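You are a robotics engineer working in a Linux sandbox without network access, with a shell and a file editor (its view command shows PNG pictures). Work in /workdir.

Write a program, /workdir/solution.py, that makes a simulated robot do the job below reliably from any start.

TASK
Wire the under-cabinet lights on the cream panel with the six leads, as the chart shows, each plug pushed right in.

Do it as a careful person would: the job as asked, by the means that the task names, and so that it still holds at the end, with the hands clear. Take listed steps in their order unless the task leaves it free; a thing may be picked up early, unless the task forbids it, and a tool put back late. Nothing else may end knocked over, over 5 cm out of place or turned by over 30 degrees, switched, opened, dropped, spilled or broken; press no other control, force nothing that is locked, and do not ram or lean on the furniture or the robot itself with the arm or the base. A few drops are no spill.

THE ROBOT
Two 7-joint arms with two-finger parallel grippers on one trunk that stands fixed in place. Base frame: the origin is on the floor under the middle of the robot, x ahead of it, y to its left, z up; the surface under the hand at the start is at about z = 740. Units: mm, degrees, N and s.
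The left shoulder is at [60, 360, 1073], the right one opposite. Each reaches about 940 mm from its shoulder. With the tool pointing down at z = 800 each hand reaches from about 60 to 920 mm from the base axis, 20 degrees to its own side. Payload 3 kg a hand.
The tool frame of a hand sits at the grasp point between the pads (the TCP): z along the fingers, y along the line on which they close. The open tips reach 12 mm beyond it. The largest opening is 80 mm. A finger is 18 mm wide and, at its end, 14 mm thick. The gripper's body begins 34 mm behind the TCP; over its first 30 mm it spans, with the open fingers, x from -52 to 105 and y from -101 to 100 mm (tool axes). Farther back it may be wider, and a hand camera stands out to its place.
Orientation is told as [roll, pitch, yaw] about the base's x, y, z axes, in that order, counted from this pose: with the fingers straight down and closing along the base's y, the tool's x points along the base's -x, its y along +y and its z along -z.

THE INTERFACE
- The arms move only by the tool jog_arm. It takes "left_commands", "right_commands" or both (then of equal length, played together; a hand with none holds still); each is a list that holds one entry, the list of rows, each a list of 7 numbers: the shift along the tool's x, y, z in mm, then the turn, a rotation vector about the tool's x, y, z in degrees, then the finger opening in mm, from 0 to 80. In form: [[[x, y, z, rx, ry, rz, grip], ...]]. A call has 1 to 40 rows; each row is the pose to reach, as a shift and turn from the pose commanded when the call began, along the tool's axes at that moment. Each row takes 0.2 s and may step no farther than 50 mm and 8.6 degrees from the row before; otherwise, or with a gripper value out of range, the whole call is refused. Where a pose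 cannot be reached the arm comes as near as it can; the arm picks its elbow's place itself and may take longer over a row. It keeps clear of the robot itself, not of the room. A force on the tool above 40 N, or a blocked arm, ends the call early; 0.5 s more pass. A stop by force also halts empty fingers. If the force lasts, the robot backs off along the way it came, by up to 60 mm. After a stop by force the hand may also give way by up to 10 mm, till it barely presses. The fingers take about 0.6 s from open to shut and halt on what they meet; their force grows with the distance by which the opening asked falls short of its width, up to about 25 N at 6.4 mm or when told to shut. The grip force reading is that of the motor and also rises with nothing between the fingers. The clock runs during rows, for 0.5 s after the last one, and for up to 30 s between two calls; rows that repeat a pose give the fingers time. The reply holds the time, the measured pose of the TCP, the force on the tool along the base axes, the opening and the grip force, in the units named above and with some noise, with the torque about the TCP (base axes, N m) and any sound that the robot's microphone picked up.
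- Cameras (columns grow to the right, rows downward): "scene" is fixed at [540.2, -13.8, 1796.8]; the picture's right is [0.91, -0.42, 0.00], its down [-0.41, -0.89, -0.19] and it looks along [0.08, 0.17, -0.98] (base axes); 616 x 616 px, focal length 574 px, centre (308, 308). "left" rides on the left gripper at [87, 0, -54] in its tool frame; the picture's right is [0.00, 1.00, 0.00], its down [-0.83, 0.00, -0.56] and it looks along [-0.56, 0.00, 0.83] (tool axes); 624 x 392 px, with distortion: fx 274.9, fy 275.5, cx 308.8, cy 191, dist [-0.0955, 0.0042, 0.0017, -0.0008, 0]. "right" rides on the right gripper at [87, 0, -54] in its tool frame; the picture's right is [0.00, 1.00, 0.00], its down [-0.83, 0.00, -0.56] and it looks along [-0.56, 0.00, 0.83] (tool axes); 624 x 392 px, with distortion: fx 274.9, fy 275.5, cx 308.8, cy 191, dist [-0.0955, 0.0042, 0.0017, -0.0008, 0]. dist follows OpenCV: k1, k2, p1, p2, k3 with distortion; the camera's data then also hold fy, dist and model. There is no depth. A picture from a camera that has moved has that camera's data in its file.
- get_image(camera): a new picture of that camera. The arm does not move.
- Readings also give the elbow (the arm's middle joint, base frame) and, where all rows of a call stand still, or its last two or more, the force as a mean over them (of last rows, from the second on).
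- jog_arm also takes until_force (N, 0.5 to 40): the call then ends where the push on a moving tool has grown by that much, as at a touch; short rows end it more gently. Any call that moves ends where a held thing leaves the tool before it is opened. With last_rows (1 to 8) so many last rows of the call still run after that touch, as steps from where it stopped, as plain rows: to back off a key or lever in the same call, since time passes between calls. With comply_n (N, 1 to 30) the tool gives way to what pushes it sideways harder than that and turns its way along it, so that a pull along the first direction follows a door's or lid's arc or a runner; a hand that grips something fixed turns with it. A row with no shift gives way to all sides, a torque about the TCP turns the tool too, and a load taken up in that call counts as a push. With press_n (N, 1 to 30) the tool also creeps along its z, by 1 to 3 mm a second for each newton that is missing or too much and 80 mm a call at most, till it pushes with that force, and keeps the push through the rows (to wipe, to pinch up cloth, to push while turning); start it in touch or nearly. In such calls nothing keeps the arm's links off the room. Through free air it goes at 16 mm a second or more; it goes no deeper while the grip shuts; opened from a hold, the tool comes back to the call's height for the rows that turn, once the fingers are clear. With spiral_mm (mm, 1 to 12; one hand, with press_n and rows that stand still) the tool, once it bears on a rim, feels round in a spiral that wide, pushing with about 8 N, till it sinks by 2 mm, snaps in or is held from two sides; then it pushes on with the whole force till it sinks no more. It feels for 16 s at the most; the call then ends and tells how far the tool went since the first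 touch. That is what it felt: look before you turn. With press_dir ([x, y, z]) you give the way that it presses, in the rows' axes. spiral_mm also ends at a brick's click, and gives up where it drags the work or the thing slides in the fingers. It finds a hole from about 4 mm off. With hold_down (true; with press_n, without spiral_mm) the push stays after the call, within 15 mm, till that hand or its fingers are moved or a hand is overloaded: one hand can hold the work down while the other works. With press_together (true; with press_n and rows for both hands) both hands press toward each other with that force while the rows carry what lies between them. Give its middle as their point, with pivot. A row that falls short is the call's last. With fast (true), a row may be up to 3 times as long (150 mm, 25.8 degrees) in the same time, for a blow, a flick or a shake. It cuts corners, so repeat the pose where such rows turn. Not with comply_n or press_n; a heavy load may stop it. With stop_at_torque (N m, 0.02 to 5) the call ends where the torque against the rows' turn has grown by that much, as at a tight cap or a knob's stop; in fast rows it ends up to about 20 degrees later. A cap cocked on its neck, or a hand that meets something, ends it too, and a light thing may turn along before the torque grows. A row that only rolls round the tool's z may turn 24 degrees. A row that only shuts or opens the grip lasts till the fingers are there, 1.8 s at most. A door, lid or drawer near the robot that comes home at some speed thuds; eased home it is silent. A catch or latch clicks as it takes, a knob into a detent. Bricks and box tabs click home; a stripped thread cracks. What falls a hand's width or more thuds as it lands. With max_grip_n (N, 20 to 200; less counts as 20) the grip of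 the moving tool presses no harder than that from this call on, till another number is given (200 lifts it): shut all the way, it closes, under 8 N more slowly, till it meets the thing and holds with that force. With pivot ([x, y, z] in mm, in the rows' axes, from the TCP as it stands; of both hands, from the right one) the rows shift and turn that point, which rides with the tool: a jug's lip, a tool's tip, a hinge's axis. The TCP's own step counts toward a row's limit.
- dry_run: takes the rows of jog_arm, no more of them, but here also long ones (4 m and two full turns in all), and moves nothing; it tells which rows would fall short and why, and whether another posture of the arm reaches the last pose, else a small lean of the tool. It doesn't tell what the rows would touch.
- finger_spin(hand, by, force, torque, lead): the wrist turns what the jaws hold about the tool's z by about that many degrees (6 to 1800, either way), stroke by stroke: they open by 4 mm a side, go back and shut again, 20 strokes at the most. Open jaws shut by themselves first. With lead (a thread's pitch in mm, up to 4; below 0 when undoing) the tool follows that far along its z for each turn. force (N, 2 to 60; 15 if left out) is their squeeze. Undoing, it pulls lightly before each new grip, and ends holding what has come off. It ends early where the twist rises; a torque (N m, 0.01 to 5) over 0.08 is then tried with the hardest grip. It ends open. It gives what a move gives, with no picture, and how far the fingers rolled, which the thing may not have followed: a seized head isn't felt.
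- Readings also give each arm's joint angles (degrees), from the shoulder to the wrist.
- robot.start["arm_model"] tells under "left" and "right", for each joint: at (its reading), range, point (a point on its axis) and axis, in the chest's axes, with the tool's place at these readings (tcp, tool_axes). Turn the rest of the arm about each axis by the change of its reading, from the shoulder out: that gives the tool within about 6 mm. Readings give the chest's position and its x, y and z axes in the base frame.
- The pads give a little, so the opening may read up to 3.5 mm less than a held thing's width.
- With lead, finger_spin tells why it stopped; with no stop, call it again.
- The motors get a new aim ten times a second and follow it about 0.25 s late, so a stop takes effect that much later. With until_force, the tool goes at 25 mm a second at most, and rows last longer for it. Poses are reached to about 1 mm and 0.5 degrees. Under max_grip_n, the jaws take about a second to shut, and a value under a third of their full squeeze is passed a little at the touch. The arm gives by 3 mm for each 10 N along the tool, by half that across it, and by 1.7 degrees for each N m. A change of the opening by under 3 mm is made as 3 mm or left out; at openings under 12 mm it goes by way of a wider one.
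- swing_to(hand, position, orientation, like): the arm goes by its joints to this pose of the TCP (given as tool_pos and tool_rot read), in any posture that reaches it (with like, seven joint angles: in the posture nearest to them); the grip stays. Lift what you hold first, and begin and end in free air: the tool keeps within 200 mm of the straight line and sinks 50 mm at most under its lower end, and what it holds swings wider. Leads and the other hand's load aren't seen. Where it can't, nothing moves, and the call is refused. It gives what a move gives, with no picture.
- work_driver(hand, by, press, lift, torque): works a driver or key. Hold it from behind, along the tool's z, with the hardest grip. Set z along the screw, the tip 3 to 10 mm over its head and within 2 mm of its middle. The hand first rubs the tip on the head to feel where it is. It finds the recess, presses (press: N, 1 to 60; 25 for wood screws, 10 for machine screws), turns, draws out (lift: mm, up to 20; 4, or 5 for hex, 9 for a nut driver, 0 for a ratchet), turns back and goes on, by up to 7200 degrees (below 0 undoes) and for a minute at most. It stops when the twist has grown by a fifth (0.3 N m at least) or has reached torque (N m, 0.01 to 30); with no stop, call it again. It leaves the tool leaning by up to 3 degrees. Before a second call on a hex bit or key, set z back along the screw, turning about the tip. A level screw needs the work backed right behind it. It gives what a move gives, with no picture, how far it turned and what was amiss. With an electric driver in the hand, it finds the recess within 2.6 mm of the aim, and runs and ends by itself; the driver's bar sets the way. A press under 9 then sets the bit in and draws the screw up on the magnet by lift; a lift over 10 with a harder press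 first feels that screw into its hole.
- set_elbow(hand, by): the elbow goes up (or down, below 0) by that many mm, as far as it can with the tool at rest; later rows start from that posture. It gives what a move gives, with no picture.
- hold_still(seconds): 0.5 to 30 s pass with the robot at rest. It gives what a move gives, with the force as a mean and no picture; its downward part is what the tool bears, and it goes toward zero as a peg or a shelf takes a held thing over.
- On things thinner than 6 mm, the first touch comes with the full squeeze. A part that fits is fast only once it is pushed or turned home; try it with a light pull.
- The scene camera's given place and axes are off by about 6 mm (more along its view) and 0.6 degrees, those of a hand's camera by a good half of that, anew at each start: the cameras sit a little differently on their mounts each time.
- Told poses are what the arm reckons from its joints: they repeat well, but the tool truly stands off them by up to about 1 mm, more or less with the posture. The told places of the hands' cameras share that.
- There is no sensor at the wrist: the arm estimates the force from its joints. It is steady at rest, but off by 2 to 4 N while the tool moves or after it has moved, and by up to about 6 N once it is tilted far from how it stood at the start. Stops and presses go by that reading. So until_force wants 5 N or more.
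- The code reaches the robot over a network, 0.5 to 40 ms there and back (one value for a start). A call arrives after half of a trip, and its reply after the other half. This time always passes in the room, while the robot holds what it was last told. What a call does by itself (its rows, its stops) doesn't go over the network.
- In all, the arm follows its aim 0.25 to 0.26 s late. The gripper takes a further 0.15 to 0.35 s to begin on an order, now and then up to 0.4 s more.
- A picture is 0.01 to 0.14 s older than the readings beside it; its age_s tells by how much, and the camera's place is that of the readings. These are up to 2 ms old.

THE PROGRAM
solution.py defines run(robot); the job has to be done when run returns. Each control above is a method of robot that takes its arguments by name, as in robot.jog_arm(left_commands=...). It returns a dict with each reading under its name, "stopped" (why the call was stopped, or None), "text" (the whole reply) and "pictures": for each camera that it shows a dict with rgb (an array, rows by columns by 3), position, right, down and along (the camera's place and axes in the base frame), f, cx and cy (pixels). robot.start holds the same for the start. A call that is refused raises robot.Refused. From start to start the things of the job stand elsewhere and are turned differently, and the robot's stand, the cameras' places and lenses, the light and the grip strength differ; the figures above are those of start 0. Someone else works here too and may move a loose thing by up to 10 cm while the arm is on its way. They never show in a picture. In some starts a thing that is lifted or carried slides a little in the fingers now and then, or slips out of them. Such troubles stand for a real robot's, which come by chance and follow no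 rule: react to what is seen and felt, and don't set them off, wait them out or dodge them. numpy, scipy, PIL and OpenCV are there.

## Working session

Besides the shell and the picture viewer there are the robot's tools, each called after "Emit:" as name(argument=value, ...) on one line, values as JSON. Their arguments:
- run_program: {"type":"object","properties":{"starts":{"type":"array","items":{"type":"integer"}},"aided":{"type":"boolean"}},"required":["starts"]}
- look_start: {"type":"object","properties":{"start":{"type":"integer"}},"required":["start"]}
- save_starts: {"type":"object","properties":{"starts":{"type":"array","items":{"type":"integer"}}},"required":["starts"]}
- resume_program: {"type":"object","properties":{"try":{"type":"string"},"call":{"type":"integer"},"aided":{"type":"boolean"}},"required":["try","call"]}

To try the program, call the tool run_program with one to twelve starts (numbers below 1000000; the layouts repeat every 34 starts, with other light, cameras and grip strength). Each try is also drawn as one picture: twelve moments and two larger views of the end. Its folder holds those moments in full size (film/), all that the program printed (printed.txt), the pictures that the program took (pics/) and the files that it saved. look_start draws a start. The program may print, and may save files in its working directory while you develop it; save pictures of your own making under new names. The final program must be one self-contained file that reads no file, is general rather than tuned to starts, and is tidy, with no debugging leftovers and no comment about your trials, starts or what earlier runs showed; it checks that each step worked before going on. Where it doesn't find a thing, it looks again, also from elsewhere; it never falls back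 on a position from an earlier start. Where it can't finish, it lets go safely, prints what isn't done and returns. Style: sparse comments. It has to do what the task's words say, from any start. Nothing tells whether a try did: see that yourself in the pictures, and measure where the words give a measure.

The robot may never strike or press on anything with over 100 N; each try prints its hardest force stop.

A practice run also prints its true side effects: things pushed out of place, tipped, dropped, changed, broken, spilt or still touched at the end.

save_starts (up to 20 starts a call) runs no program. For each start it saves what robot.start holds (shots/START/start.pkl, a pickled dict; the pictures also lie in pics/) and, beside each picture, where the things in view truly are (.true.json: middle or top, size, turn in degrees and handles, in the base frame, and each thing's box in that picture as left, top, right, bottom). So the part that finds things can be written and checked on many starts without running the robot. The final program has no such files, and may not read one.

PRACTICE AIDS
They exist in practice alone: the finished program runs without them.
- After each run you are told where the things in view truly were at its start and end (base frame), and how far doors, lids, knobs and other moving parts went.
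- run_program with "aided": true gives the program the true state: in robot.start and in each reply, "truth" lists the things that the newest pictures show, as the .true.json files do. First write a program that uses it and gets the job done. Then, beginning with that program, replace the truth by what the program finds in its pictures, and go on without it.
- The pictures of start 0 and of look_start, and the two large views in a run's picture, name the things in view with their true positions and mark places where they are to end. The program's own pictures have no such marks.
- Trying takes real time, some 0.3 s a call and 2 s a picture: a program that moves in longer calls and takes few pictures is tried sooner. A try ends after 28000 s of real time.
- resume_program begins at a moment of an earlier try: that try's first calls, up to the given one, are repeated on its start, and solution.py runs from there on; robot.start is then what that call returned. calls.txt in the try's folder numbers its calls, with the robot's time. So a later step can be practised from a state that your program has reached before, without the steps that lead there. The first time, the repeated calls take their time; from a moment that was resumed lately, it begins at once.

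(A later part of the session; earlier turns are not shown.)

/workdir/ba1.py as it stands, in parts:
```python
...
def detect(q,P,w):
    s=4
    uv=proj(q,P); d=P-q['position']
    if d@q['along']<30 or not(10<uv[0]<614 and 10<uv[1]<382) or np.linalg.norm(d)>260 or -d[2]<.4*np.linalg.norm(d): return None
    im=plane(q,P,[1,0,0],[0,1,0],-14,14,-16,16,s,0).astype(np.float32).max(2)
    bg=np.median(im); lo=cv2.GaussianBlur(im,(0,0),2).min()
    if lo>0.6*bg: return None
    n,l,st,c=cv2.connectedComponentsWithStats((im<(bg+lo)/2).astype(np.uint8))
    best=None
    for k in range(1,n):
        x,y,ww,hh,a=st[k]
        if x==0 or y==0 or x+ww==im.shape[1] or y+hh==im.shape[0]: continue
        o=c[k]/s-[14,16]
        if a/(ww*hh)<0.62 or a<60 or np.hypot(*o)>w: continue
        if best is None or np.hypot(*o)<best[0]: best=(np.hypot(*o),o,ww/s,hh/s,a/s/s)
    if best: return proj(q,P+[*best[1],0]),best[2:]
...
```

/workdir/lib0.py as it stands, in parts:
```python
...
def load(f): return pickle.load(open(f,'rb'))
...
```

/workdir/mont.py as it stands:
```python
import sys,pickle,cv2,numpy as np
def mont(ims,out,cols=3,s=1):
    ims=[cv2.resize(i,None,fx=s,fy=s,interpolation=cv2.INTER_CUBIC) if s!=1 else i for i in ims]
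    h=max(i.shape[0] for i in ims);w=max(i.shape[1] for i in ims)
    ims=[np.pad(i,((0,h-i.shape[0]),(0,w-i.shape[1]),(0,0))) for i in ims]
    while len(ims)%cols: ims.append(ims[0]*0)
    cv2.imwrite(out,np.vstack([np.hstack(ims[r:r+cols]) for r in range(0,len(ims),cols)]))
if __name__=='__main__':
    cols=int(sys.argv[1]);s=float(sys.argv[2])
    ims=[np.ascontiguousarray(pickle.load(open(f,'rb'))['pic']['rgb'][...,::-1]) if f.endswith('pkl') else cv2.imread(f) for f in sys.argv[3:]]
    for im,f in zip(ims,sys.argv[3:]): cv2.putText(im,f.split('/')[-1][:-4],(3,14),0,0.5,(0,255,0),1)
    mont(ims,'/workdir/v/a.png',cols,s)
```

```bash
mkdir -p /workdir/src; cd /workdir/src; cat > 1_head.py <<'E'
"""Wires the under-cabinet light panel: six leads, twelve plugs. Units: mm, degrees, N."""
import itertools
from dataclasses import dataclass

import cv2
import numpy as np
from scipy.optimize import least_squares, linear_sum_assignment
from scipy.spatial.transform import Rotation

# Panel frame: origin in the mouth of SPLITTER IN, y toward the driver, x away from the leads.
SOCKETS = {
    "DRIVER OUT": (0, 265), "DIMMER IN": (0, 173), "DIMMER SENSE": (0, 130), "DIMMER OUT": (0, 87),
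    "SPLITTER IN": (0, 0), "SPLITTER A": (0, -40), "SPLITTER B": (0, -80), "SPLITTER C": (0, -120),
    "BRASS PUCK": (-2, -190), "BLACK PUCK": (-58, -265), "BAR": (-70, -23), "SENSOR": (-70, 265),
}
CHART = [
    ("white", "BRASS PUCK", "SPLITTER B"), ("white", "BLACK PUCK", "SPLITTER C"), ("white", "SPLITTER A", "BAR"),
    ("red", "SPLITTER IN", "DIMMER OUT"), ("red", "DIMMER IN", "DRIVER OUT"), ("grey", "DIMMER SENSE", "SENSOR"),
]
COLOUR = {socket: colour for colour, *ends in CHART for socket in ends}
PANEL_TOP, BOARD, TABLE = -24, -33, -39
PANEL_EDGES = (-93, 32, -400, 385)
BLOCKS = [  # x from, x to, y from, y to, top
    (-26, 26, 240, 370, 0), (-26, 26, 65, 195, 0), (-26, 26, -140, 20, 0),
    (-83, -57, 250, 330, 0), (-83, -57, -43, 27, 0), (-82, -58, 30, 210, -11),
    (-15, 11, -210, -175, 0), (-32, 28, -270, -210, -6), (-71, -45, -285, -250, 0), (-88, -28, -345, -285, -6),
    (*PANEL_EDGES, PANEL_TOP), (-104, 43, -411, -370, -19), (-104, 43, 355, 396, -19),
]
SPLITTER_MIDDLE, DIMMER_MIDDLE = (0, -60), (0, 130)
TABLE_Z = 740

# Plug frame: origin in the middle of the body, x toward the nose, z across the wide face.
BODY = np.array([13.0, 6.0, 8.0])
NOSE = {"white": 9, "red": 10, "grey": 14}
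HOLE = {"white": (5.8, 13.3), "red": (6.3, 6.3), "grey": (4.3, 4.3)}
CORD = 290

UP = np.array([0.0, 0.0, 1.0])


class Trouble(Exception):
    """A step did not work out."""


def turn(vector):
    return Rotation.from_rotvec(vector, degrees=True).as_matrix()


def unit(v):
    return v / np.linalg.norm(v, axis=-1, keepdims=True)


def heading(angle):
    return np.array([np.cos(np.radians(angle)), np.sin(np.radians(angle)), 0.0])


def bearing(v):
    return np.degrees(np.arctan2(v[1], v[0]))


def length(v):
    return np.linalg.norm(v, axis=-1)


class Frame:
    def __init__(self, origin, axes):
        self.origin, self.axes = np.asarray(origin, float), np.asarray(axes, float)

    def place(self, local):
        return np.asarray(local, float) @ self.axes.T + self.origin

    def local(self, points):
        return (points - self.origin) @ self.axes

    def __matmul__(self, other):
        return Frame(self.place(other.origin), self.axes @ other.axes)

    def inverse(self):
        return Frame(-self.origin @ self.axes, self.axes.T)

    def shifted(self, by):
        return Frame(self.origin + by, self.axes)

    def nudged(self, by):
        """Shifted by by[:3] and turned by by[3:], both in its own axes."""
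        return self @ Frame(by[:3], turn(by[3:]))


def socket_at(panel, name):
    return panel.place([*SOCKETS[name], 0])


def box_distance(points, half):
    q = np.abs(points) - half
    return length(np.maximum(q, 0)) + np.minimum(q.max(-1), 0)


E
cat > 2_vision.py <<'E'
class View:
    """A picture with its camera; `mount` corrects the told place of the camera."""

    def __init__(self, picture, mount=np.zeros(6)):
        self.rgb = picture["rgb"].astype(np.float32)
        self.told = Frame(picture["position"], np.column_stack([picture[k] for k in ("right", "down", "along")]))
        self.eye = self.told.nudged(mount)
        self.focal = np.array([picture["f"], picture.get("fy", picture["f"])])
        self.centre = np.array([picture["cx"], picture["cy"]])
        self.dist = np.array(picture.get("dist", np.zeros(5)), float)

    def project(self, points, eye=None):
        p = (eye or self.eye).local(points)
        x, y = (np.clip(p[..., i] / np.maximum(p[..., 2], 1), -1.6, 1.6) for i in (0, 1))
        k1, k2, p1, p2, k3 = self.dist
        r = x * x + y * y
        s = 1 + r * (k1 + r * (k2 + r * k3))
        bent = [x * s + 2 * p1 * x * y + p2 * (r + 2 * x * x), y * s + p1 * (r + 2 * y * y) + 2 * p2 * x * y]
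        return np.stack(bent, -1) * self.focal + self.centre

    def rays(self, pixels):
        flat = cv2.undistortPoints(((pixels - self.centre) / self.focal)[:, None], np.eye(3), self.dist)[:, 0]
        return unit(np.column_stack([flat, np.ones(len(flat))])) @ self.eye.axes.T

    def sample(self, image, points):
        uv = self.project(points).astype(np.float32)
        return cv2.remap(image, uv[..., 0], uv[..., 1], cv2.INTER_LINEAR)

    def shows(self, points, margin=8):
        """Inside the picture, and above the rows that the fingers fill."""
        uv = self.project(points)
        limit = [self.rgb.shape[1] - margin, self.centre[1] + 0.24 * self.focal[1]]
        return (uv > margin).all(-1) & (uv < limit).all(-1)

    def tint(self, colour):
        """About 0 on wood, lit or shaded, and about 1 on a lead of this colour."""
        r, g, b = cv2.GaussianBlur(self.rgb, (0, 0), 0.5).transpose(2, 0, 1)
        wood = (r > 1.08 * g) & (r < 1.7 * g) & (g > 1.15 * b) & (g < 2.2 * b) & (r > 25)
        if wood.sum() < 500:
            return np.zeros_like(r)
        level = np.median(r[wood])
        if colour == "red":
            return (r - np.median(r[wood] / g[wood]) * g) / (0.6 * level)
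        return (b - np.median(b[wood] / r[wood]) * r) / (0.5 * level)


def grid(frame, xs, ys, z=0.0):
    """Points of a level plane of the frame; rows follow xs, columns ys."""
    x, y = np.meshgrid(xs, ys, indexing="ij")
    return frame.place(np.stack([x, y, np.full_like(x, z, dtype=float)], -1))


def find_panel(view):
    """Rough frame of the panel, from its yellow splitter and blue dimmer."""
    points = grid(Frame([0, 0, TABLE_Z - TABLE], np.eye(3)), np.arange(300, 1100, 2), np.arange(-700, 800, 2))
    r, g, b = view.sample(cv2.GaussianBlur(view.rgb, (0, 0), 1), points).transpose(2, 0, 1) + 4
    blobs = []
    for mask, long in (((g > 1.75 * b) & (r < 1.4 * g) & (g > 50), 160), ((b > 1.2 * r) & (g > 1.08 * r) & (b > g), 130)):
        mask = cv2.morphologyEx(mask.astype(np.uint8), cv2.MORPH_CLOSE, np.ones((5, 5)))
        mask = cv2.morphologyEx(mask, cv2.MORPH_OPEN, np.ones((7, 7)))
        rects = [cv2.minAreaRect(c) for c in cv2.findContours(mask, cv2.RETR_EXTERNAL, cv2.CHAIN_APPROX_SIMPLE)[0]]
        blobs.append([points[round(v), round(u)] for (u, v), size, _ in rects
                      if -25 < 2 * max(size) - long < 60 and 35 < 2 * min(size) < 115])
    apart = DIMMER_MIDDLE[1] - SPLITTER_MIDDLE[1]
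    for splitter, dimmer in itertools.product(*blobs):
        if abs(length(dimmer - splitter) - apart) < 25:
            axes = turn(UP * (bearing(dimmer - splitter) - 90))
            return Frame((splitter + dimmer) / 2 - axes @ [0, SPLITTER_MIDDLE[1] + apart / 2, 0], axes)
    return None


def find_hole(view, panel, name, gate):
    """Pixel of a socket's mouth within `gate` of where the panel's frame puts it, or None."""
    spot = Frame(socket_at(panel, name), panel.axes)
    sight = view.eye.origin - spot.origin
    if length(sight) > 270 or sight[2] < 0.3 * length(sight) or not view.shows(spot.origin):
        return None
    half, cell = np.array(HOLE[COLOUR[name]]) / 2, 0.25
    reach = np.ceil((half + 3) / cell)
    inner = grid(Frame(np.zeros(3), np.eye(3)), *(np.arange(-n, n + 1) * cell for n in reach))[..., :2]
    edge = box_distance(inner, half) if COLOUR[name] == "white" else length(inner) - half[0]
    shape = np.tanh(edge / 0.7).astype(np.float32)
    slack = int(gate / cell)
    patch = view.sample(view.rgb.max(2), grid(spot, *(np.arange(-n - slack, n + slack + 1) * cell for n in reach)))
    match = cv2.matchTemplate(patch, shape, cv2.TM_CCOEFF_NORMED)
    i, j = np.unravel_index(match.argmax(), match.shape)
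    under = patch[i:i + shape.shape[0], j:j + shape.shape[1]]
    if match[i, j] < 0.8 or not 0 < min(i, j) <= max(i, j) < 2 * slack or under[edge < -1].mean() > 0.8 * under[edge > 1.5].mean():
        return None
    peak = [k + (a - c) / (2 * (a - 2 * b + c)) for k, (a, b, c) in ((i, match[i - 1:i + 2, j]), (j, match[i, j - 1:j + 2]))]
    return view.project(spot.place([*((np.array(peak) - slack) * cell), 0]))


def fit_panel(views, panel, mount, gates, panel_slack, mount_slack):
    """Fits the panel (x, y, z, turn) and the camera's mount to the sockets in view."""
    x, errors = np.zeros(10), np.zeros((0, 2))

    def unpack(x):
        return panel.nudged([*x[:3], 0, 0, x[3]]), mount + x[4:]

    def misses(x):
        frame, fix = unpack(x)
        eyes = {view: view.told.nudged(fix) for view in views}
        return np.array([view.project(socket_at(frame, name), eyes[view]) - uv for view, name, uv in seen])

    for gate in gates:
        frame, fix = unpack(x)
        for view in views:
            view.eye = view.told.nudged(fix)
        seen = [(view, name, find_hole(view, frame, name, gate)) for view in views for name in SOCKETS]
        seen = [s for s in seen if s[2] is not None]
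        if not seen:
            return panel, mount, []
        slack = np.r_[panel_slack, mount_slack]
        x = slack * least_squares(lambda w: np.r_[softened(misses(w * slack).ravel() / 0.3), w], x / slack).x
        errors = length(misses(x))
    return *unpack(x), [name for (_, name, _), e in zip(seen, errors) if e < 1.5]


def softened(residuals):
    """Residuals whose squares grow only as the logarithm, so that outliers count little."""
    return np.sign(residuals) * np.sqrt(4 * np.log1p(residuals ** 2 / 4))


def plug_distance(points):
    """Signed distance to the body and its strain relief, in the plug's frame."""
    body = box_distance(points, BODY - 1.5) - 1.5
    back = -points[..., 0] - BODY[0]
    relief = np.maximum(length(points[..., 1:]) - 3.5 + back / 8, np.abs(back - 3) - 5)
    return np.minimum(body, relief)


def outline(view, plug, colour):
    """Rays through the edges that the lead's colour has around the plug."""
    corners = view.project(plug.place(list(itertools.product((-27, 20), (-13, 13), (-14, 14)))))
    low = np.maximum(corners.min(0), 0).astype(int)
    high = np.minimum(corners.max(0), view.rgb.shape[1::-1]).astype(int)
    if (high - low).min() < 8:
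        return np.zeros((0, 3))
    crop = cv2.resize(view.tint(colour)[low[1]:high[1], low[0]:high[0]], None, fx=4, fy=4, interpolation=cv2.INTER_CUBIC)
    disc = cv2.getStructuringElement(cv2.MORPH_ELLIPSE, (17, 17))
    top, bottom = cv2.dilate(crop, disc), cv2.erode(crop, disc)
    inside = (crop > (top + bottom) / 2).astype(np.uint8)
    rim = (inside > cv2.erode(inside, cv2.getStructuringElement(cv2.MORPH_CROSS, (3, 3)))) & (top > 0.35) & (bottom < 0.5 * top)
    pixels = (np.argwhere(rim)[::4, ::-1] + 0.5) / 4 - 0.5 + low
    return view.rays(pixels) if len(pixels) else np.zeros((0, 3))


def fit_plug(views, plug, colour, slack, gates=(5, 2.5, 1.2)):
    """Fits the plug's shape to its outlines. Returns its frame and the worst view's share of matched outline."""
    rays = [outline(view, plug, colour) for view in views]
    eyes = np.concatenate([np.tile(view.eye.origin, (len(r), 1)) for view, r in zip(views, rays)])
    owner = np.concatenate([np.full(len(r), i) for i, r in enumerate(rays)])
    rays, slack, w = np.concatenate(rays), np.asarray(slack, float), np.zeros(6)
    if len(rays) < 20:
        return plug, 0.0

    def grazes(frame):
        """Where each ray comes nearest to the plug, and how near."""
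        depth = ((frame.origin - eyes) * rays).sum(1)[:, None] + np.arange(-20, 20, 0.7)
        points = eyes[:, None] + depth[..., None] * rays[:, None]
        gaps = plug_distance(frame.local(points))
        return points[np.arange(len(rays)), gaps.argmin(1)], gaps.min(1)

    for gate in np.repeat(gates, 2):
        frame = plug.nudged(w * slack)
        points, gaps = grazes(frame)
        x, across = frame.local(points)[:, 0], length(frame.local(points)[:, 1:])
        used = (np.abs(gaps) < gate) & (x > -20) & ((x < 12) | (across > 4.5))
        if used.sum() < 20:
            return plug, 0.0
        normals = np.stack([plug_distance(frame.local(points[used] + d)) - plug_distance(frame.local(points[used] - d))
                            for d in 0.7 * np.eye(3)], -1)
        normals = unit(normals - rays[used] * (normals * rays[used]).sum(1, keepdims=True) + 1e-9) @ frame.axes
        slopes = -np.column_stack([normals, np.radians(np.cross(frame.local(points[used]), normals))]) * slack
        weights = 1 / (0.3 * gate) / np.hypot(1, gaps[used] / (0.3 * gate))
        w = w + np.linalg.lstsq(np.r_[slopes * weights[:, None], np.eye(6)], np.r_[-gaps[used] * weights, -w], rcond=None)[0]
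    frame = plug.nudged(w * slack)
    points, gaps = grazes(frame)
    on_body = (np.abs(gaps) < 0.6) & (np.abs(frame.local(points)[:, 0]) < 12)
    return frame, min((on_body & (owner == i)).sum() / (0.85 * 48 * view.focal[0] / length(view.eye.origin - frame.origin))
                      for i, view in enumerate(views))


E
cd ..; cat > t3.py <<'E'
import pickle,time,sys
exec(open('src/1_head.py').read()+open('src/2_vision.py').read())
np.set_printoptions(suppress=True,precision=2,linewidth=200)
L=lambda f: pickle.load(open(f,'rb'))
for i in range(34):
    s=L(f'shots/{i}/start.pkl'); out=[]
    for c in ('scene','left','right'):
        p=find_panel(View(s['pictures'][c]))
        out.append('-' if p is None else f'{p.origin[:2]-[815,135+50*(i in(4,9,21,25,27))]} {bearing(p.axes[:,0]):.1f}')
    print(i,out)
for st in (0,8,22):
    for h,rng in (('left',range(7)),('right',range(7,13))):
        V=[View(L(f'runs/009_start{st}/a{i}.pkl')['pic']) for i in rng]
        t=time.time()
        p,m,n=fit_panel(V,Frame([817,133,779],np.eye(3)),np.zeros(6),(9,6,3,2),[10,10,5,2],[3,3,6,.4,.4,.4])
        print(st,h,p.origin,round(bearing(p.axes[:,0]),2),m,len(n),round(time.time()-t,2))
        pickle.dump(m,open(f'mount_{st}_{h}.pkl','wb'))
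E
python3 t3.py
```

```text
0 ['-', '-', '-']
1 ['-', '-', '-']
2 ['-', '-', '-']
3 ['-', '-', '-']
4 ['-', '-', '-']
5 ['-', '-', '-']
6 ['-', '-', '-']
7 ['-', '-', '-']
8 ['-', '-', '-']
9 ['-', '-', '-']
10 ['-', '-', '-']
11 ['-', '-', '-']
12 ['-', '-', '-']
13 ['[-21.17 -47.98] -1.9', '-', '-']
14 ['-', '-', '-']
15 ['-', '-', '-']
16 ['-', '-', '-']
17 ['-', '-', '-']
18 ['-', '-', '-']
19 ['-', '-', '-']
20 ['-', '-', '-']
21 ['-', '-', '-']
22 ['-', '-', '-']
23 ['-', '-', '-']
24 ['-', '-', '-']
25 ['-', '-', '[-11. -14.] 0.0']
26 ['-', '-', '-']
27 ['-', '-', '-']
28 ['-', '-', '-']
29 ['-', '[-31.41  25.08] -3.9', '-']
30 ['-', '-', '-']
31 ['-', '-', '-']
32 ['-', '-', '-']
33 ['-', '-', '-']
0 left [815.67 135.02 778.5 ] 0.09 [ 1.68  1.57 -6.86 -0.61  0.59  0.09] 27 1.91
0 right [814.48 135.7  779.12] 0.01 [ 3.16 -0.87  9.61 -0.31 -0.21 -0.31] 19 1.31
8 left [815.43 134.49 779.06] 0.12 [-0.19  0.57  2.11 -0.2   0.26 -0.37] 25 1.87
8 right [816.5  136.19 779.75] -0.16 [ 2.72  2.57 -7.8  -0.4   0.03  0.05] 20 1.42
22 left [815.5  135.5  778.36] 0.08 [ 1.55 -1.04 -0.47  0.14  0.05 -0.51] 26 1.67
22 right [813.55 134.97 779.66] -0.21 [ 2.76 -0.54  3.9  -0.74  0.13 -0.33] 16 1.35
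```

```bash
cd /workdir; cat > t4.py <<'E'
import pickle,time,sys
exec(open('src/1_head.py').read()+open('src/2_vision.py').read())
np.set_printoptions(suppress=True,precision=2,linewidth=200)
L=lambda f: pickle.load(open(f,'rb'))
for i in range(0,40,2):
    s=L(f'shots/{i}/start.pkl'); v=View(s['pictures']['scene']); dy=50*(i%34 in(4,9,21,25,27))
    P=Frame([815,135+dy,779],np.eye(3)); o=[]
    for nm,xs,ys,z in [('yel',(-22,22),(-135,15),0),('blu',(-22,22),(70,190),0),('pan',(-50,-32),(-130,200),-24),('brd',(-130,-105),(-300,300),-33),('tab',(60,100),(-400,-250),-39)]:
        c=np.median(v.sample(v.rgb,grid(P,np.arange(*xs,2),np.arange(*ys,2),z)).reshape(-1,3),0)+4
        o.append(f'{nm} {c[1]:.0f} {c[0]/c[1]:.2f} {c[2]/c[1]:.2f}')
    print(i,' | '.join(o))
E
python3 t4.py
```

```text
0 yel 173 1.12 0.61 | blu 170 0.84 1.15 | pan 163 1.01 0.96 | brd 98 1.24 0.75 | tab 154 1.12 0.83
2 yel 169 1.15 0.68 | blu 161 0.89 1.10 | pan 164 1.05 0.93 | brd 104 1.29 0.72 | tab 145 1.17 0.80
4 yel 183 1.11 0.69 | blu 171 0.84 1.12 | pan 173 1.02 0.94 | brd 103 1.26 0.71 | tab 145 1.16 0.77
6 yel 179 1.13 0.70 | blu 169 0.88 1.11 | pan 180 1.02 0.98 | brd 107 1.25 0.75 | tab 151 1.17 0.79
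8 yel 165 1.14 0.64 | blu 157 0.86 1.12 | pan 157 1.04 0.93 | brd 97 1.28 0.71 | tab 141 1.16 0.79
10 yel 167 1.14 0.63 | blu 161 0.85 1.14 | pan 161 1.04 0.94 | brd 99 1.28 0.73 | tab 144 1.16 0.80
12 yel 189 1.07 0.73 | blu 178 0.84 1.13 | pan 179 0.99 0.96 | brd 113 1.21 0.73 | tab 160 1.11 0.81
14 yel 171 1.14 0.64 | blu 170 0.89 1.09 | pan 169 1.04 0.93 | brd 109 1.27 0.71 | tab 149 1.15 0.80
16 yel 156 1.18 0.59 | blu 156 0.88 1.12 | pan 143 1.07 0.93 | brd 93 1.30 0.75 | tab 136 1.18 0.80
18 yel 170 1.13 0.65 | blu 162 0.85 1.13 | pan 170 1.02 0.95 | brd 99 1.26 0.75 | tab 133 1.19 0.77
20 yel 151 1.14 0.62 | blu 148 0.85 1.13 | pan 151 1.03 0.95 | brd 91 1.26 0.73 | tab 125 1.16 0.79
22 yel 133 1.12 0.67 | blu 123 1.00 1.15 | pan 157 0.93 0.85 | brd 92 1.21 0.73 | tab 155 1.10 0.81
24 yel 174 1.13 0.61 | blu 172 0.86 1.14 | pan 175 1.02 0.97 | brd 101 1.25 0.75 | tab 135 1.18 0.77
26 yel 162 1.13 0.66 | blu 158 0.87 1.12 | pan 148 1.04 0.94 | brd 94 1.27 0.74 | tab 140 1.14 0.82
28 yel 190 1.14 0.65 | blu 193 0.89 1.12 | pan 188 1.03 0.97 | brd 118 1.26 0.76 | tab 166 1.15 0.83
30 yel 143 1.17 0.63 | blu 136 0.87 1.12 | pan 126 1.08 0.91 | brd 76 1.34 0.69 | tab 122 1.19 0.78
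32 yel 158 1.17 0.59 | blu 150 0.87 1.10 | pan 154 1.07 0.91 | brd 93 1.31 0.68 | tab 125 1.22 0.73
34 yel 160 1.15 0.70 | blu 158 0.92 1.09 | pan 160 1.05 0.95 | brd 96 1.30 0.73 | tab 118 1.23 0.75
36 yel 140 0.95 1.04 | blu 162 0.84 1.12 | pan 152 0.97 1.01 | brd 95 1.20 0.80 | tab 169 0.97 1.03
38 yel 166 1.12 0.63 | blu 167 0.87 1.11 | pan 159 1.01 0.94 | brd 87 1.25 0.71 | tab 136 1.14 0.79
```

```bash
cd /workdir; python3 - <<'E'
s=open('src/2_vision.py').read()
old=s[s.index("    r, g, b = view.sample(cv2.GaussianBlur(view.rgb, (0, 0), 1), points)"):s.index("        mask = cv2.morphologyEx(mask.astype(np.uint8), cv2.MORPH_CLOSE")]
new='''    r, g, b = np.log(view.sample(cv2.GaussianBlur(view.rgb, (0, 0), 1), points) + 4).transpose(2, 0, 1)
    lit, sallow = g > np.log(40), 2.4 * g - 1.4 * r - b
    if not lit.any():
        return None
    yellow = lit & (sallow > np.median(sallow[lit]) + 0.11) & (r > g)
    blue = lit & (b - r > 0.11) & (b - r < 0.8) & (b > g)
    blobs = []
    for mask, long in ((yellow, 160), (blue, 130)):
'''
open('src/2_vision.py','w').write(s.replace(old,new))
E
python3 t3.py | head -34
```

```text
0 ['[-8.26 -0.99] 1.2', '-', '[-7.1  -0.98] -1.8']
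1 ['[ 7. -4.] 0.0', '-', '[-5.74  0.01] -1.2']
2 ['[-2.37  0.  ] -0.6', '-', '[-13.74 -15.99] -1.2']
3 ['[ 6.37 12.  ] 0.6', '[-11.17   8.02] -1.9', '[ -9.61 -16.  ] 0.6']
4 ['[-3. -3.] 0.0', '-', '[-13.61 -14.  ] 0.6']
5 ['[-3. -3.] 0.0', '[-11.   1.] 0.0', '[-11.64  -6.  ] 0.6']
6 ['[7.74 8.01] 1.2', '[-5.74  0.01] -1.2', '[-9.75 -2.99] -1.2']
7 ['[-3.  2.] 0.0', '[-18.38  13.  ] -0.6', '[ -7. -11.] 0.0']
8 ['[ -3. -13.] 0.0', '-', '[-15. -16.] 0.0']
9 ['[-7. -2.] 0.0', '-', '[-1.74 -1.99] -1.2']
10 ['[ -3.63 -12.  ] 0.6', '-', '-']
11 ['[-5.62 14.  ] 0.6', '-', '[-9. -3.] 0.0']
12 ['[-3.62 11.  ] 0.6', '[-9.76  6.01] -1.2', '[-11.  -6.] 0.0']
13 ['[-17.22 -39.98] -2.0', '-', '[-3. -7.] 0.0']
14 ['[-3. -5.] 0.0', '-', '-']
15 ['[ 3.74 16.01] 1.2', '-', '[-4.23 -6.99] 1.3']
16 ['[-8.26  8.01] 1.2', '-', '[-5. -4.] 0.0']
17 ['[-0.18 23.01] 1.3', '-', '[-11.  -3.] 0.0']
18 ['[6.38 1.  ] 0.6', '-', '[-6.36  2.  ] -0.6']
19 ['[-4.26 -7.99] 1.2', '-', '[-11. -17.] 0.0']
20 ['[ 0.37 11.  ] 0.6', '[-13.76  10.01] -1.2', '-']
21 ['[ 0.37 10.  ] 0.6', '-', '[-7. -6.] 0.0']
22 ['[-25.   7.] 0.0', '[-10.37   4.  ] -0.6', '-']
23 ['[-7. -1.] 0.0', '-', '-']
24 ['[6.38 1.  ] 0.6', '-', '[ -9.85 -15.88] -4.7']
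25 ['[ 0.38 13.  ] 0.6', '[-14.38  10.  ] -0.6', '[-10.38  -4.  ] -0.6']
26 ['[-13.62  10.  ] 0.6', '-', '[ -7.61 -12.  ] 0.6']
27 ['[-7.  6.] 0.0', '-', '[-7.23  2.07] -3.7']
28 ['[-3. -3.] 0.0', '-', '-']
29 ['[-15.   1.] 0.0', '-', '[-11.  -9.] 0.0']
30 ['[-11.  -6.] 0.0', '[-15.   1.] 0.0', '[-7. -9.] 0.0']
31 ['[10.36  2.  ] 0.6', '-', '-']
32 ['[  3.73 -13.99] 1.2', '-', '[-4.38 -2.  ] -0.6']
33 ['[-3.  0.] 0.0', '-', '[-9.76 -9.99] -1.2']
```

```bash
cd /workdir; cat > dev.py <<'E'
import pickle,time,sys,glob,json
exec(''.join(open(f).read() for f in sorted(glob.glob('/workdir/src/[0-9]*.py'))))
np.set_printoptions(suppress=True,precision=2,linewidth=200)
L=lambda f: pickle.load(open(f,'rb'))
from mont import mont
def desc(p):
    n=p.axes[:,0]; side=unit(np.cross(UP,n)); 
    return f"{p.origin} yaw {bearing(n):.1f} el {np.degrees(np.arcsin(n[2])):.1f} roll {np.degrees(np.arctan2(p.axes[:,1]@np.cross(n,side),p.axes[:,1]@side)):.1f}"
def draw(view,plug,colour=None,s=5,half=55):
    c=view.project(plug.origin); lo=np.round(c-half).astype(int)
    im=cv2.warpAffine(view.rgb[...,::-1].astype(np.uint8),np.array([[s,0,-lo[0]*s],[0,s,-lo[1]*s]],float),(2*half*s,2*half*s),flags=cv2.INTER_CUBIC)
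    K=np.array(list(itertools.product((-1,1),repeat=3)))*BODY
    uv=(view.project(plug.place(K))-lo)*s
    for i in range(8):
        for j in range(i):
            if (K[i]!=K[j]).sum()==1: cv2.line(im,tuple(uv[i].astype(int).tolist()),tuple(uv[j].astype(int).tolist()),(0,255,0),1)
    a=(view.project(plug.place([[13,0,0],[22,0,0]]))-lo)*s
    cv2.line(im,tuple(a[0].astype(int).tolist()),tuple(a[1].astype(int).tolist()),(0,255,255),1)
    if colour:
        r=outline(view,plug,colour)
        for u in (view.project(view.eye.origin+100*r)-lo)*s: cv2.circle(im,tuple(u.astype(int).tolist()),1,(255,0,255),-1)
    return im
E
cat > t5.py <<'E'
exec(open('dev.py').read())
m=L('mount_0_left.pkl'); ims=[]
V=[View(L(f'runs/007_start0/a{i}.pkl')['pic'],m) for i in range(8)]
def lying(x,y,a): return Frame([x,y,754],turn(UP*a))
for col,x,y,a in [('white',674,79.5,90),('grey',674,180,-90),('red',622,180,-90),('white',570,79.5,90)]:
    for vs in ([V[0]],[V[0],V[1],V[2]]):
        t=time.time()
        p,q=fit_plug(vs,lying(x+2,y-2,a+6),col,[5,5,2,10,6,12]); print(col,desc(p),round(q,2),round(time.time()-t,2))
    ims.append(draw(V[2],p,col,4))
for st in (0,8,22):
    m=L(f'mount_{st}_left.pkl')
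    W=[View(L(f'runs/009_start{st}/a{i}.pkl')['pic'],m) for i in range(7)]
    for col,x,y,a,k in [('white',674,79.5,90,(0,2)),('grey',674,180,-90,(2,6)),('red',622,180,-90,(2,6)),('grey',674,510,90,(5,6))]:
        vs=[W[i] for i in k]
        p,q=fit_plug(vs,lying(x+2,y-2,a+6),col,[5,5,5,20,10,12]); print(st,col,desc(p),round(q,2))
        if st: ims.append(draw(vs[0],p,col,8,27))
mont(ims,'v/a.png',4)
E
python3 t5.py
```

```text
white [674.95  79.73 753.43] yaw 90.5 el -3.6 roll -4.2 1.29 0.02
white [674.68  79.48 754.29] yaw 90.4 el -7.3 roll 0.0 1.25 0.09
grey [674.31 181.94 750.58] yaw -88.9 el 0.6 roll -3.5 1.43 0.02
grey [674.35 180.18 754.63] yaw -89.6 el 8.0 roll -2.9 1.4 0.06
red [621.31 182.09 750.63] yaw -88.3 el 4.8 roll -0.4 1.1 0.02
red [621.97 181.15 752.41] yaw -88.3 el 3.8 roll -3.7 1.14 0.06
white [570.21  79.8  754.21] yaw 90.2 el -1.2 roll 9.1 1.44 0.02
white [570.29  79.87 753.58] yaw 89.2 el 0.6 roll 5.1 1.44 0.1
0 white [674.87  79.16 754.01] yaw 90.0 el 3.6 roll -0.3 1.08
0 grey [674.96 179.6  753.96] yaw -86.7 el 1.7 roll 3.3 0.83
0 red [623.08 180.13 753.87] yaw -89.7 el -0.6 roll 5.0 1.49
0 grey [674.24 510.08 754.11] yaw 88.9 el -5.5 roll -4.5 0.88
8 white [674.32  78.3  754.37] yaw 89.3 el 2.9 roll 1.2 1.33
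8 grey [674.62 179.24 756.26] yaw -86.8 el 5.2 roll 5.0 0.75
8 red [622.72 179.46 755.83] yaw -89.7 el 0.8 roll 4.0 1.42
8 grey [673.26 509.33 755.18] yaw 90.4 el -1.1 roll -2.7 1.2
22 white [674.7   79.16 754.44] yaw 90.5 el 0.1 roll -1.6 1.29
22 grey [674.83 180.19 756.21] yaw -87.6 el 6.9 roll 7.9 0.81
22 red [622.44 180.89 755.21] yaw -89.6 el 2.5 roll 2.1 1.43
22 grey [674.01 510.88 754.22] yaw 89.5 el -3.9 roll -3.3 1.1
```

View /workdir/v/a.png

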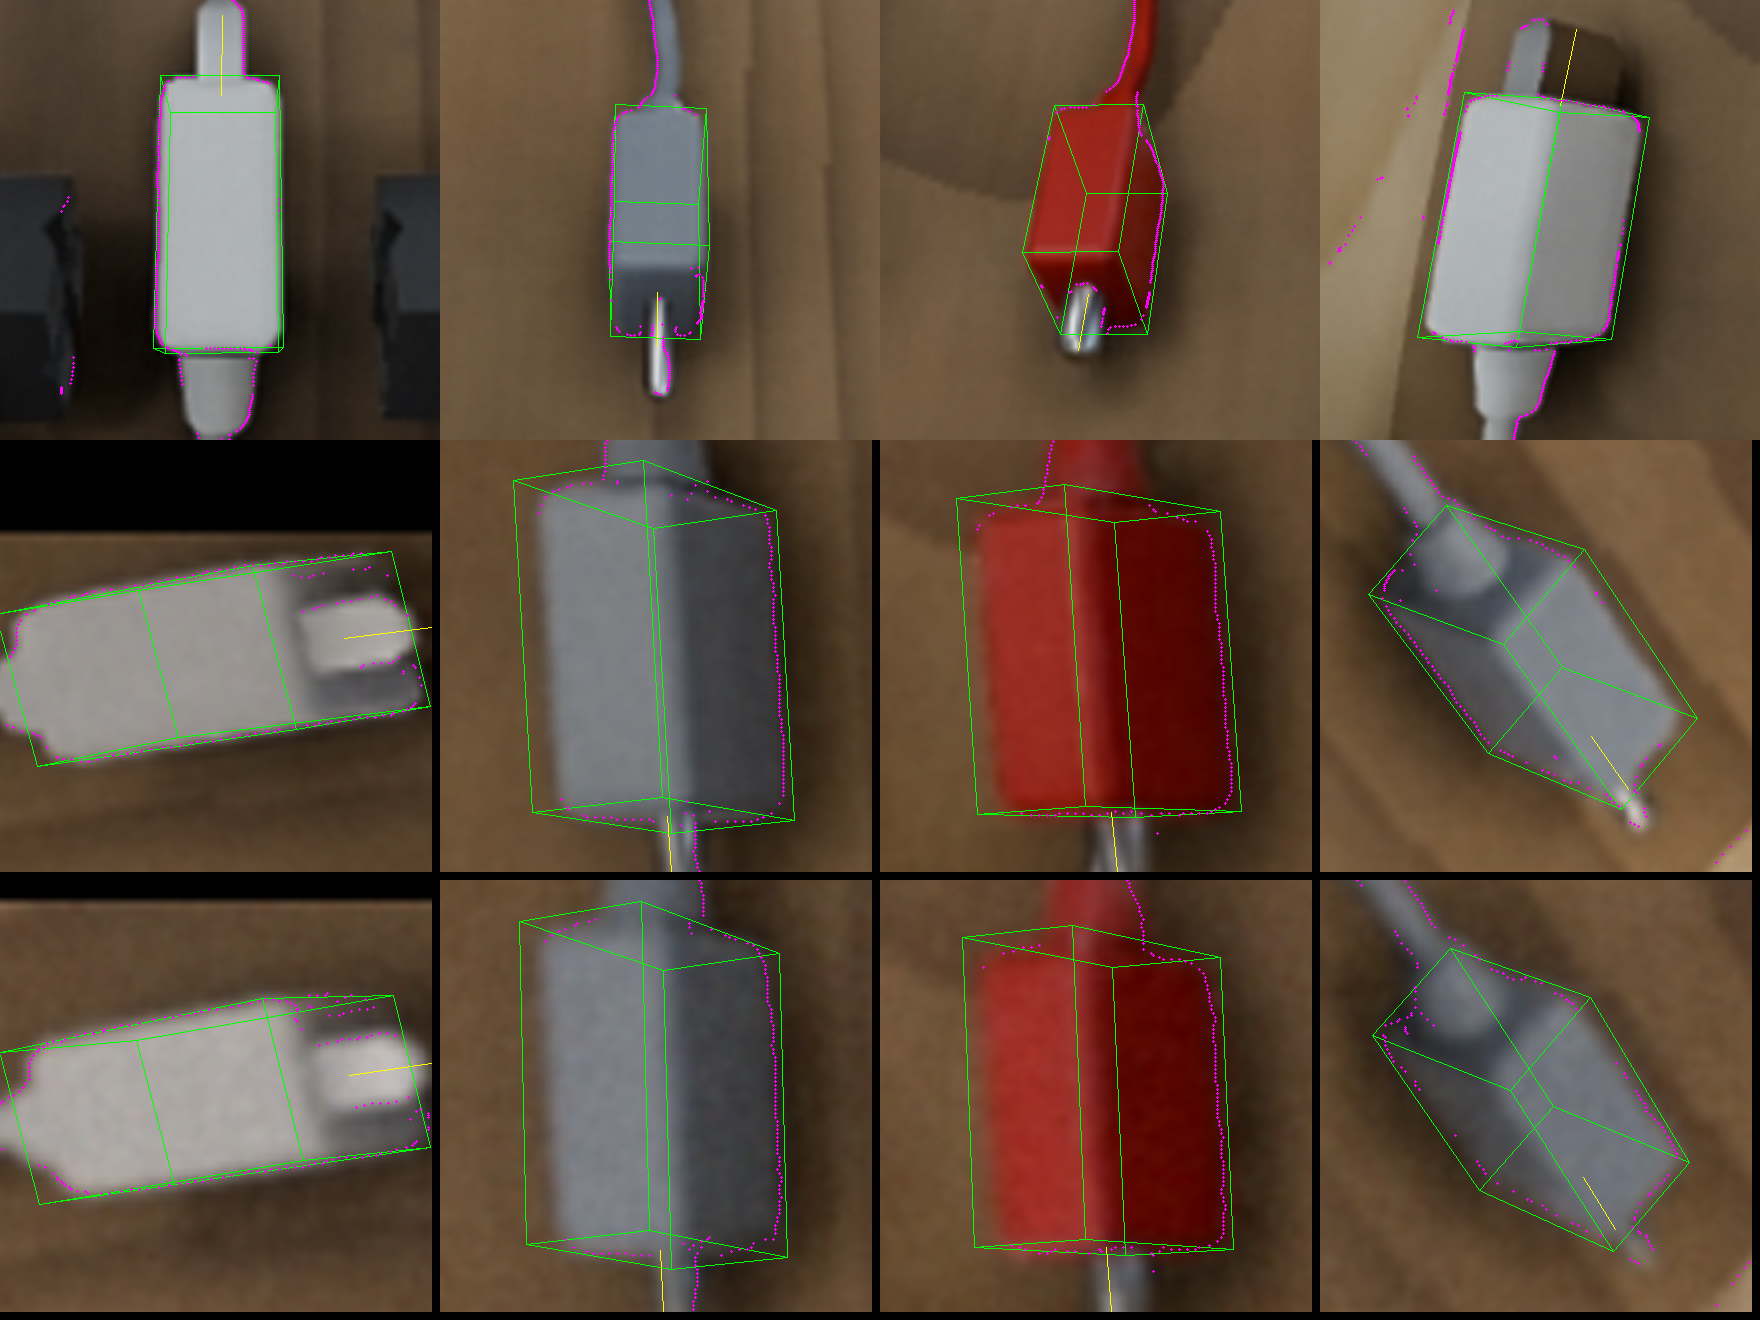

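```bash
cd /workdir; python3 - <<'E'
s=open('src/2_vision.py').read()
old=s[s.index("    inside = (crop > (top + bottom) / 2)"):s.index("    return view.rays(pixels) if len(pixels)")]
new='''    contours = cv2.findContours((crop > (top + bottom) / 2).astype(np.uint8), cv2.RETR_LIST, cv2.CHAIN_APPROX_NONE)[0]
    u, v = np.concatenate([np.zeros((0, 2), int), *(c[::4, 0] for c in contours)]).T
    sharp = (top[v, u] > 0.35) & (bottom[v, u] < 0.5 * top[v, u])
    sharp &= (np.minimum(u, v) > 0) & (u < crop.shape[1] - 1) & (v < crop.shape[0] - 1)
    pixels = (np.column_stack([u, v])[sharp] + 0.5) / 4 - 0.5 + low
'''
s=s.replace(old,new).replace("body = box_distance(points, BODY - 1.5) - 1.5","body = box_distance(points, BODY - ROUND) - ROUND")
open('src/2_vision.py','w').write(s)
s=open('src/1_head.py').read()
s=s.replace("NOSE = {","ROUND = 1.5\nNOSE = {")
open('src/1_head.py','w').write(s)
E
cat > t6.py <<'E'
exec(open('dev.py').read())
def lying(x,y,a): return Frame([x,y,754],turn(UP*a))
m=L('mount_0_left.pkl')
V=[View(L(f'runs/007_start0/a{i}.pkl')['pic'],m) for i in range(8)]
cases=[]
for col,x,y,a in [('white',674,79.5,90),('grey',674,180,-90),('red',622,180,-90),('white',570,79.5,90)]:
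    cases.append((V[:3],lying(x,y,a),col))
for st in (0,8,22):
    m=L(f'mount_{st}_left.pkl')
    W=[View(L(f'runs/009_start{st}/a{i}.pkl')['pic'],m) for i in range(7)]
    for col,x,y,a,k in [('white',674,79.5,90,(0,2)),('grey',674,180,-90,(2,6)),('red',622,180,-90,(2,6)),('grey',674,510,90,(5,6))]:
        cases.append(([W[i] for i in k],lying(x,y,a),col))
for r,sh in [(1.5,0),(2,0),(2.5,0),(3,0),(1.5,.15),(2,.15),(2.5,.15),(1.5,.3),(2,.3)]:
    ROUND=r; BODY=np.array([13,6,8.])-sh; E=[]
    for vs,p0,col in cases:
        p,q=fit_plug(vs,p0.nudged([1,1,1,3,3,3]),col,[5,5,5,20,10,12])
        E.append([p.origin[2]-754,*Rotation.from_matrix(p0.axes.T@p.axes).as_rotvec(degrees=True),q])
    E=np.array(E); print(r,sh,E.mean(0),E.std(0))
    if (r,sh)==(2,.15): print(E)
E
python3 t6.py
```

```text
1.5 0 [0.26 0.31 0.06 0.42 1.06] [0.6  2.63 3.21 0.95 0.24]
2 0 [0.47 0.07 0.28 0.38 1.35] [0.53 1.61 2.3  0.44 0.07]
2.5 0 [0.72 0.02 0.81 0.27 1.4 ] [0.55 2.15 1.91 0.26 0.11]
3 0 [1.09 0.61 1.09 0.22 1.37] [0.72 4.01 2.37 0.4  0.17]
1.5 0.15 [ 0.7   0.52 -0.15  0.23  1.35] [0.85 1.64 2.75 0.9  0.09]
2 0.15 [ 0.97 -0.18  0.44  0.45  1.38] [0.91 2.32 2.05 0.53 0.12]
[[ 4.27  3.23  6.44  0.3   1.32]
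 [ 1.37 -1.18 -3.75  0.13  1.4 ]
 [ 0.62 -0.09 -0.93  0.5   1.36]
 [ 0.89 -4.26  2.98  1.96  1.4 ]
 [ 0.85 -2.46  0.33  0.57  1.29]
 [ 0.01  0.83 -0.    0.41  1.42]
 [ 0.47  2.97  0.14 -0.01  1.57]
 [ 0.38 -1.31 -0.17 -0.09  1.38]
 [ 0.64 -2.17  1.03  0.58  1.29]
 [ 1.03  1.48 -0.91  1.05  1.17]
 [ 1.21  1.9   0.15  0.17  1.45]
 [ 0.84 -0.64  0.28 -0.15  1.49]
 [ 0.91 -3.77  1.72  0.66  1.3 ]
 [ 0.87  3.61 -0.36  1.04  1.18]
 [ 0.63  0.02  0.11  0.18  1.54]
 [ 0.48 -0.97 -0.05 -0.14  1.58]]
2.5 0.15 [1.28 0.28 0.86 0.31 1.38] [1.08 4.02 1.89 0.57 0.16]
1.5 0.3 [1.21 0.33 0.05 0.33 1.34] [1.45 2.53 2.68 0.99 0.2 ]
2 0.3 [1.51 0.09 0.5  0.47 1.39] [1.51 4.35 2.09 0.82 0.16]
```

```bash
cd /workdir; sed -i 's/^ROUND = 1.5/ROUND = 2.2/' src/1_head.py; cat >> src/2_vision.py <<'E'
def panel_colour(views, panel):
    """The colour of the panel's bare middle strip, as a reference for white."""
    points = grid(panel, np.arange(-46, -36, 2), np.arange(-170, 340, 4), PANEL_TOP)
    return np.median(np.concatenate([view.sample(view.rgb, points)[view.shows(points)] for view in views]), 0)


def hidden_by_panel(view, panel):
    mask = np.zeros(view.rgb.shape[:2], np.uint8)
    for x0, x1, y0, y1, top in BLOCKS:
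        cuts = np.linspace(y0 - 1.5, y1 + 1.5, 2 + int((y1 - y0) / 60))
        for ys in zip(cuts, cuts[1:]):
            uv = view.project(panel.place(list(itertools.product((x0 - 1.5, x1 + 1.5), ys, (max(top - 24, BOARD), top)))))
            cv2.fillConvexPoly(mask, cv2.convexHull(uv.round().astype(np.int32)), 1)
    return mask


def spot_plugs(view, panel, white):
    """Colours and rough frames of the plugs that lie beside the panel."""
    middle = panel.local(view.eye.origin + 230 * view.eye.axes[:, 2])
    points = grid(panel, np.arange(-330, 160.0), middle[1] + np.arange(-330, 330.0), BOARD + BODY[2])
    sight = view.eye.origin - points
    good = view.shows(points) & (sight[..., 2] > 0.6 * length(sight))
    beside = 1 - hidden_by_panel(view, panel)
    rgb, angles, found = view.sample(view.rgb, points), np.arange(0, 360, 4), []
    spokes = np.array([heading(a)[:2] for a in angles])[:, None] * np.arange(14, 37)[:, None]
    for colour in ("red", "white"):
        mask = ((view.sample(view.tint(colour) * beside, points) > 0.3) & good).astype(np.uint8)
        bodies = cv2.morphologyEx(mask, cv2.MORPH_OPEN, cv2.getStructuringElement(cv2.MORPH_ELLIPSE, (9, 9)))
        count, labels, stats, centres = cv2.connectedComponentsWithStats(bodies)
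        for k in range(1, count):
            j, i, wide, tall, area = stats[k]
            if not 200 < area < 1000 or max(wide, tall) > 52 or not good[max(i - 4, 0):i + tall + 4, max(j - 4, 0):j + wide + 4].all():
                continue
            at = (centres[k][::-1] + spokes).astype(np.float32)
            cord = cv2.remap(cv2.GaussianBlur(mask.astype(np.float32), (0, 0), 1.5), at[..., 1], at[..., 0], cv2.INTER_LINEAR).mean(1)
            if cord.max() < 0.35:
                continue
            r, _, b = np.median(rgb[labels == k], 0) / white
            origin = points[round(centres[k][1]), round(centres[k][0])]
            found.append(("grey" if colour == "white" and b > 1.14 * r else colour,
                          Frame(origin, panel.axes @ turn(UP * (angles[cord.argmax()] + 180))), b / r, area, cord.max()))
    return found


E
cat > t7.py <<'E'
exec(open('dev.py').read())
P=Frame([815,135,779],np.eye(3))
for st in (0,8,22):
  for h,rng in (('left',range(7)),('right',range(7,13))):
    m=L(f'mount_{st}_{h}.pkl')
    W=[View(L(f'runs/009_start{st}/a{i}.pkl')['pic'],m) for i in rng]
    w=panel_colour(W,P); print(st,h,w)
    for i,v in zip(rng,W):
        t=time.time()
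        print('  ',i,' | '.join(f'{c} {p.origin[0]:.0f},{p.origin[1]:.0f} {bearing(p.axes[:,0]):.0f} {br:.2f} {a} {co:.2f}' for c,p,br,a,co in spot_plugs(v,P,w)),round(time.time()-t,2))
E
python3 t7.py
```

```text
0 left [156.09 156.34 151.  ]
   0  0.13
   1  0.1
   2 red 622,183 -96 0.19 807 0.94 | grey 674,182 -92 1.16 611 0.87 0.11
   3  0.11
   4  0.11
   5  0.11
   6 red 571,181 -92 0.32 505 0.95 | red 570,509 88 0.28 541 0.95 | red 623,181 -92 0.37 533 0.93 | red 622,508 88 0.27 567 0.94 | white 528,249 20 0.76 782 0.84 | white 526,428 -12 0.75 376 0.92 | white 571,77 88 1.03 530 0.91 | white 623,77 88 1.04 593 0.94 | white 676,77 84 1.04 617 0.90 | white 675,180 -92 1.12 573 0.85 | white 675,510 88 1.11 573 0.90 0.12
0 right [158.07 154.91 146.78]
   7  0.1
   8  0.1
   9 white 944,-38 -0 0.77 412 0.56 0.1
   10  0.11
   11  0.1
   12 red 569,187 -92 0.16 472 0.94 | red 622,186 -88 0.26 510 0.93 | white 556,-302 -56 0.80 368 0.66 | white 569,-251 -92 1.08 534 0.89 | white 570,80 88 1.08 506 0.91 | white 622,-251 -92 1.08 540 0.90 | white 622,80 88 1.05 526 0.91 | white 674,-251 -92 1.08 614 0.87 | white 674,80 88 1.06 611 0.92 | white 675,183 -88 1.11 589 0.90 0.11
8 left [158.88 150.84 139.42]
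   0  0.1
   1  0.1
   2 red 621,182 -96 0.20 812 0.94 | grey 673,181 -96 1.17 619 0.83 0.11
   3  0.1
   4  0.1
   5  0.1
   6 red 569,509 88 0.17 514 0.92 | red 570,180 -92 0.34 525 0.96 | red 623,180 -92 0.35 534 0.93 | red 622,509 88 0.26 536 0.95 | white 571,76 88 1.04 512 0.85 | white 623,77 88 1.06 555 0.93 | white 676,75 84 1.07 601 0.87 | grey 674,510 88 1.19 581 0.87 | white 675,180 -92 1.13 552 0.84 0.11
8 right [162.79 156.09 141.99]
   7  0.11
   8  0.1
   9  0.11
   10  0.11
   11  0.1
   12 red 571,189 -92 0.17 500 0.95 | red 624,188 -92 0.25 548 0.94 | white 557,-301 132 0.80 413 0.71 | white 571,-250 -92 1.08 575 0.94 | white 571,82 88 1.09 552 0.94 | white 621,-347 84 0.78 334 0.98 | white 623,-250 -92 1.09 603 0.95 | white 624,82 88 1.09 575 0.95 | white 673,-320 88 0.77 309 0.99 | white 676,-251 -92 1.08 656 0.93 | white 676,82 88 1.09 653 0.93 | white 677,185 -88 1.10 599 0.91 0.12
22 left [154.   146.07 136.49]
   0  0.1
   1  0.1
   2 red 621,183 -96 0.32 818 0.97 | grey 673,183 -96 1.18 636 0.90 0.11
   3  0.11
   4  0.1
   5  0.1
   6 red 570,181 -92 0.31 542 0.96 | red 570,510 88 0.33 541 0.96 | red 623,182 -92 0.36 576 0.97 | red 622,510 88 0.26 576 0.95 | white 528,252 24 0.77 580 0.79 | white 570,77 88 1.03 561 0.94 | white 601,625 -72 0.78 422 0.99 | white 623,77 88 1.03 636 0.96 | white 675,77 88 1.05 679 0.96 | white 675,180 -88 1.12 548 0.82 | white 675,511 88 1.13 582 0.91 0.12
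22 right [160.5  150.58 138.51]
   7  0.13
   8  0.13
   9 white 875,-10 -92 0.76 258 0.96 0.14
   10  0.13
   11  0.13
   12 red 568,188 -92 0.18 490 0.94 | red 621,187 -88 0.25 505 0.92 | white 514,-282 92 0.77 271 0.98 | white 554,-303 140 0.79 359 0.57 | white 568,-251 -92 1.08 514 0.91 | white 568,81 88 1.08 480 0.86 | white 621,-252 -92 1.08 555 0.90 | white 621,81 88 1.08 534 0.88 | white 673,-252 -92 1.07 665 0.90 | white 673,81 88 1.07 591 0.89 | white 674,185 -88 1.12 547 0.89 0.15
```

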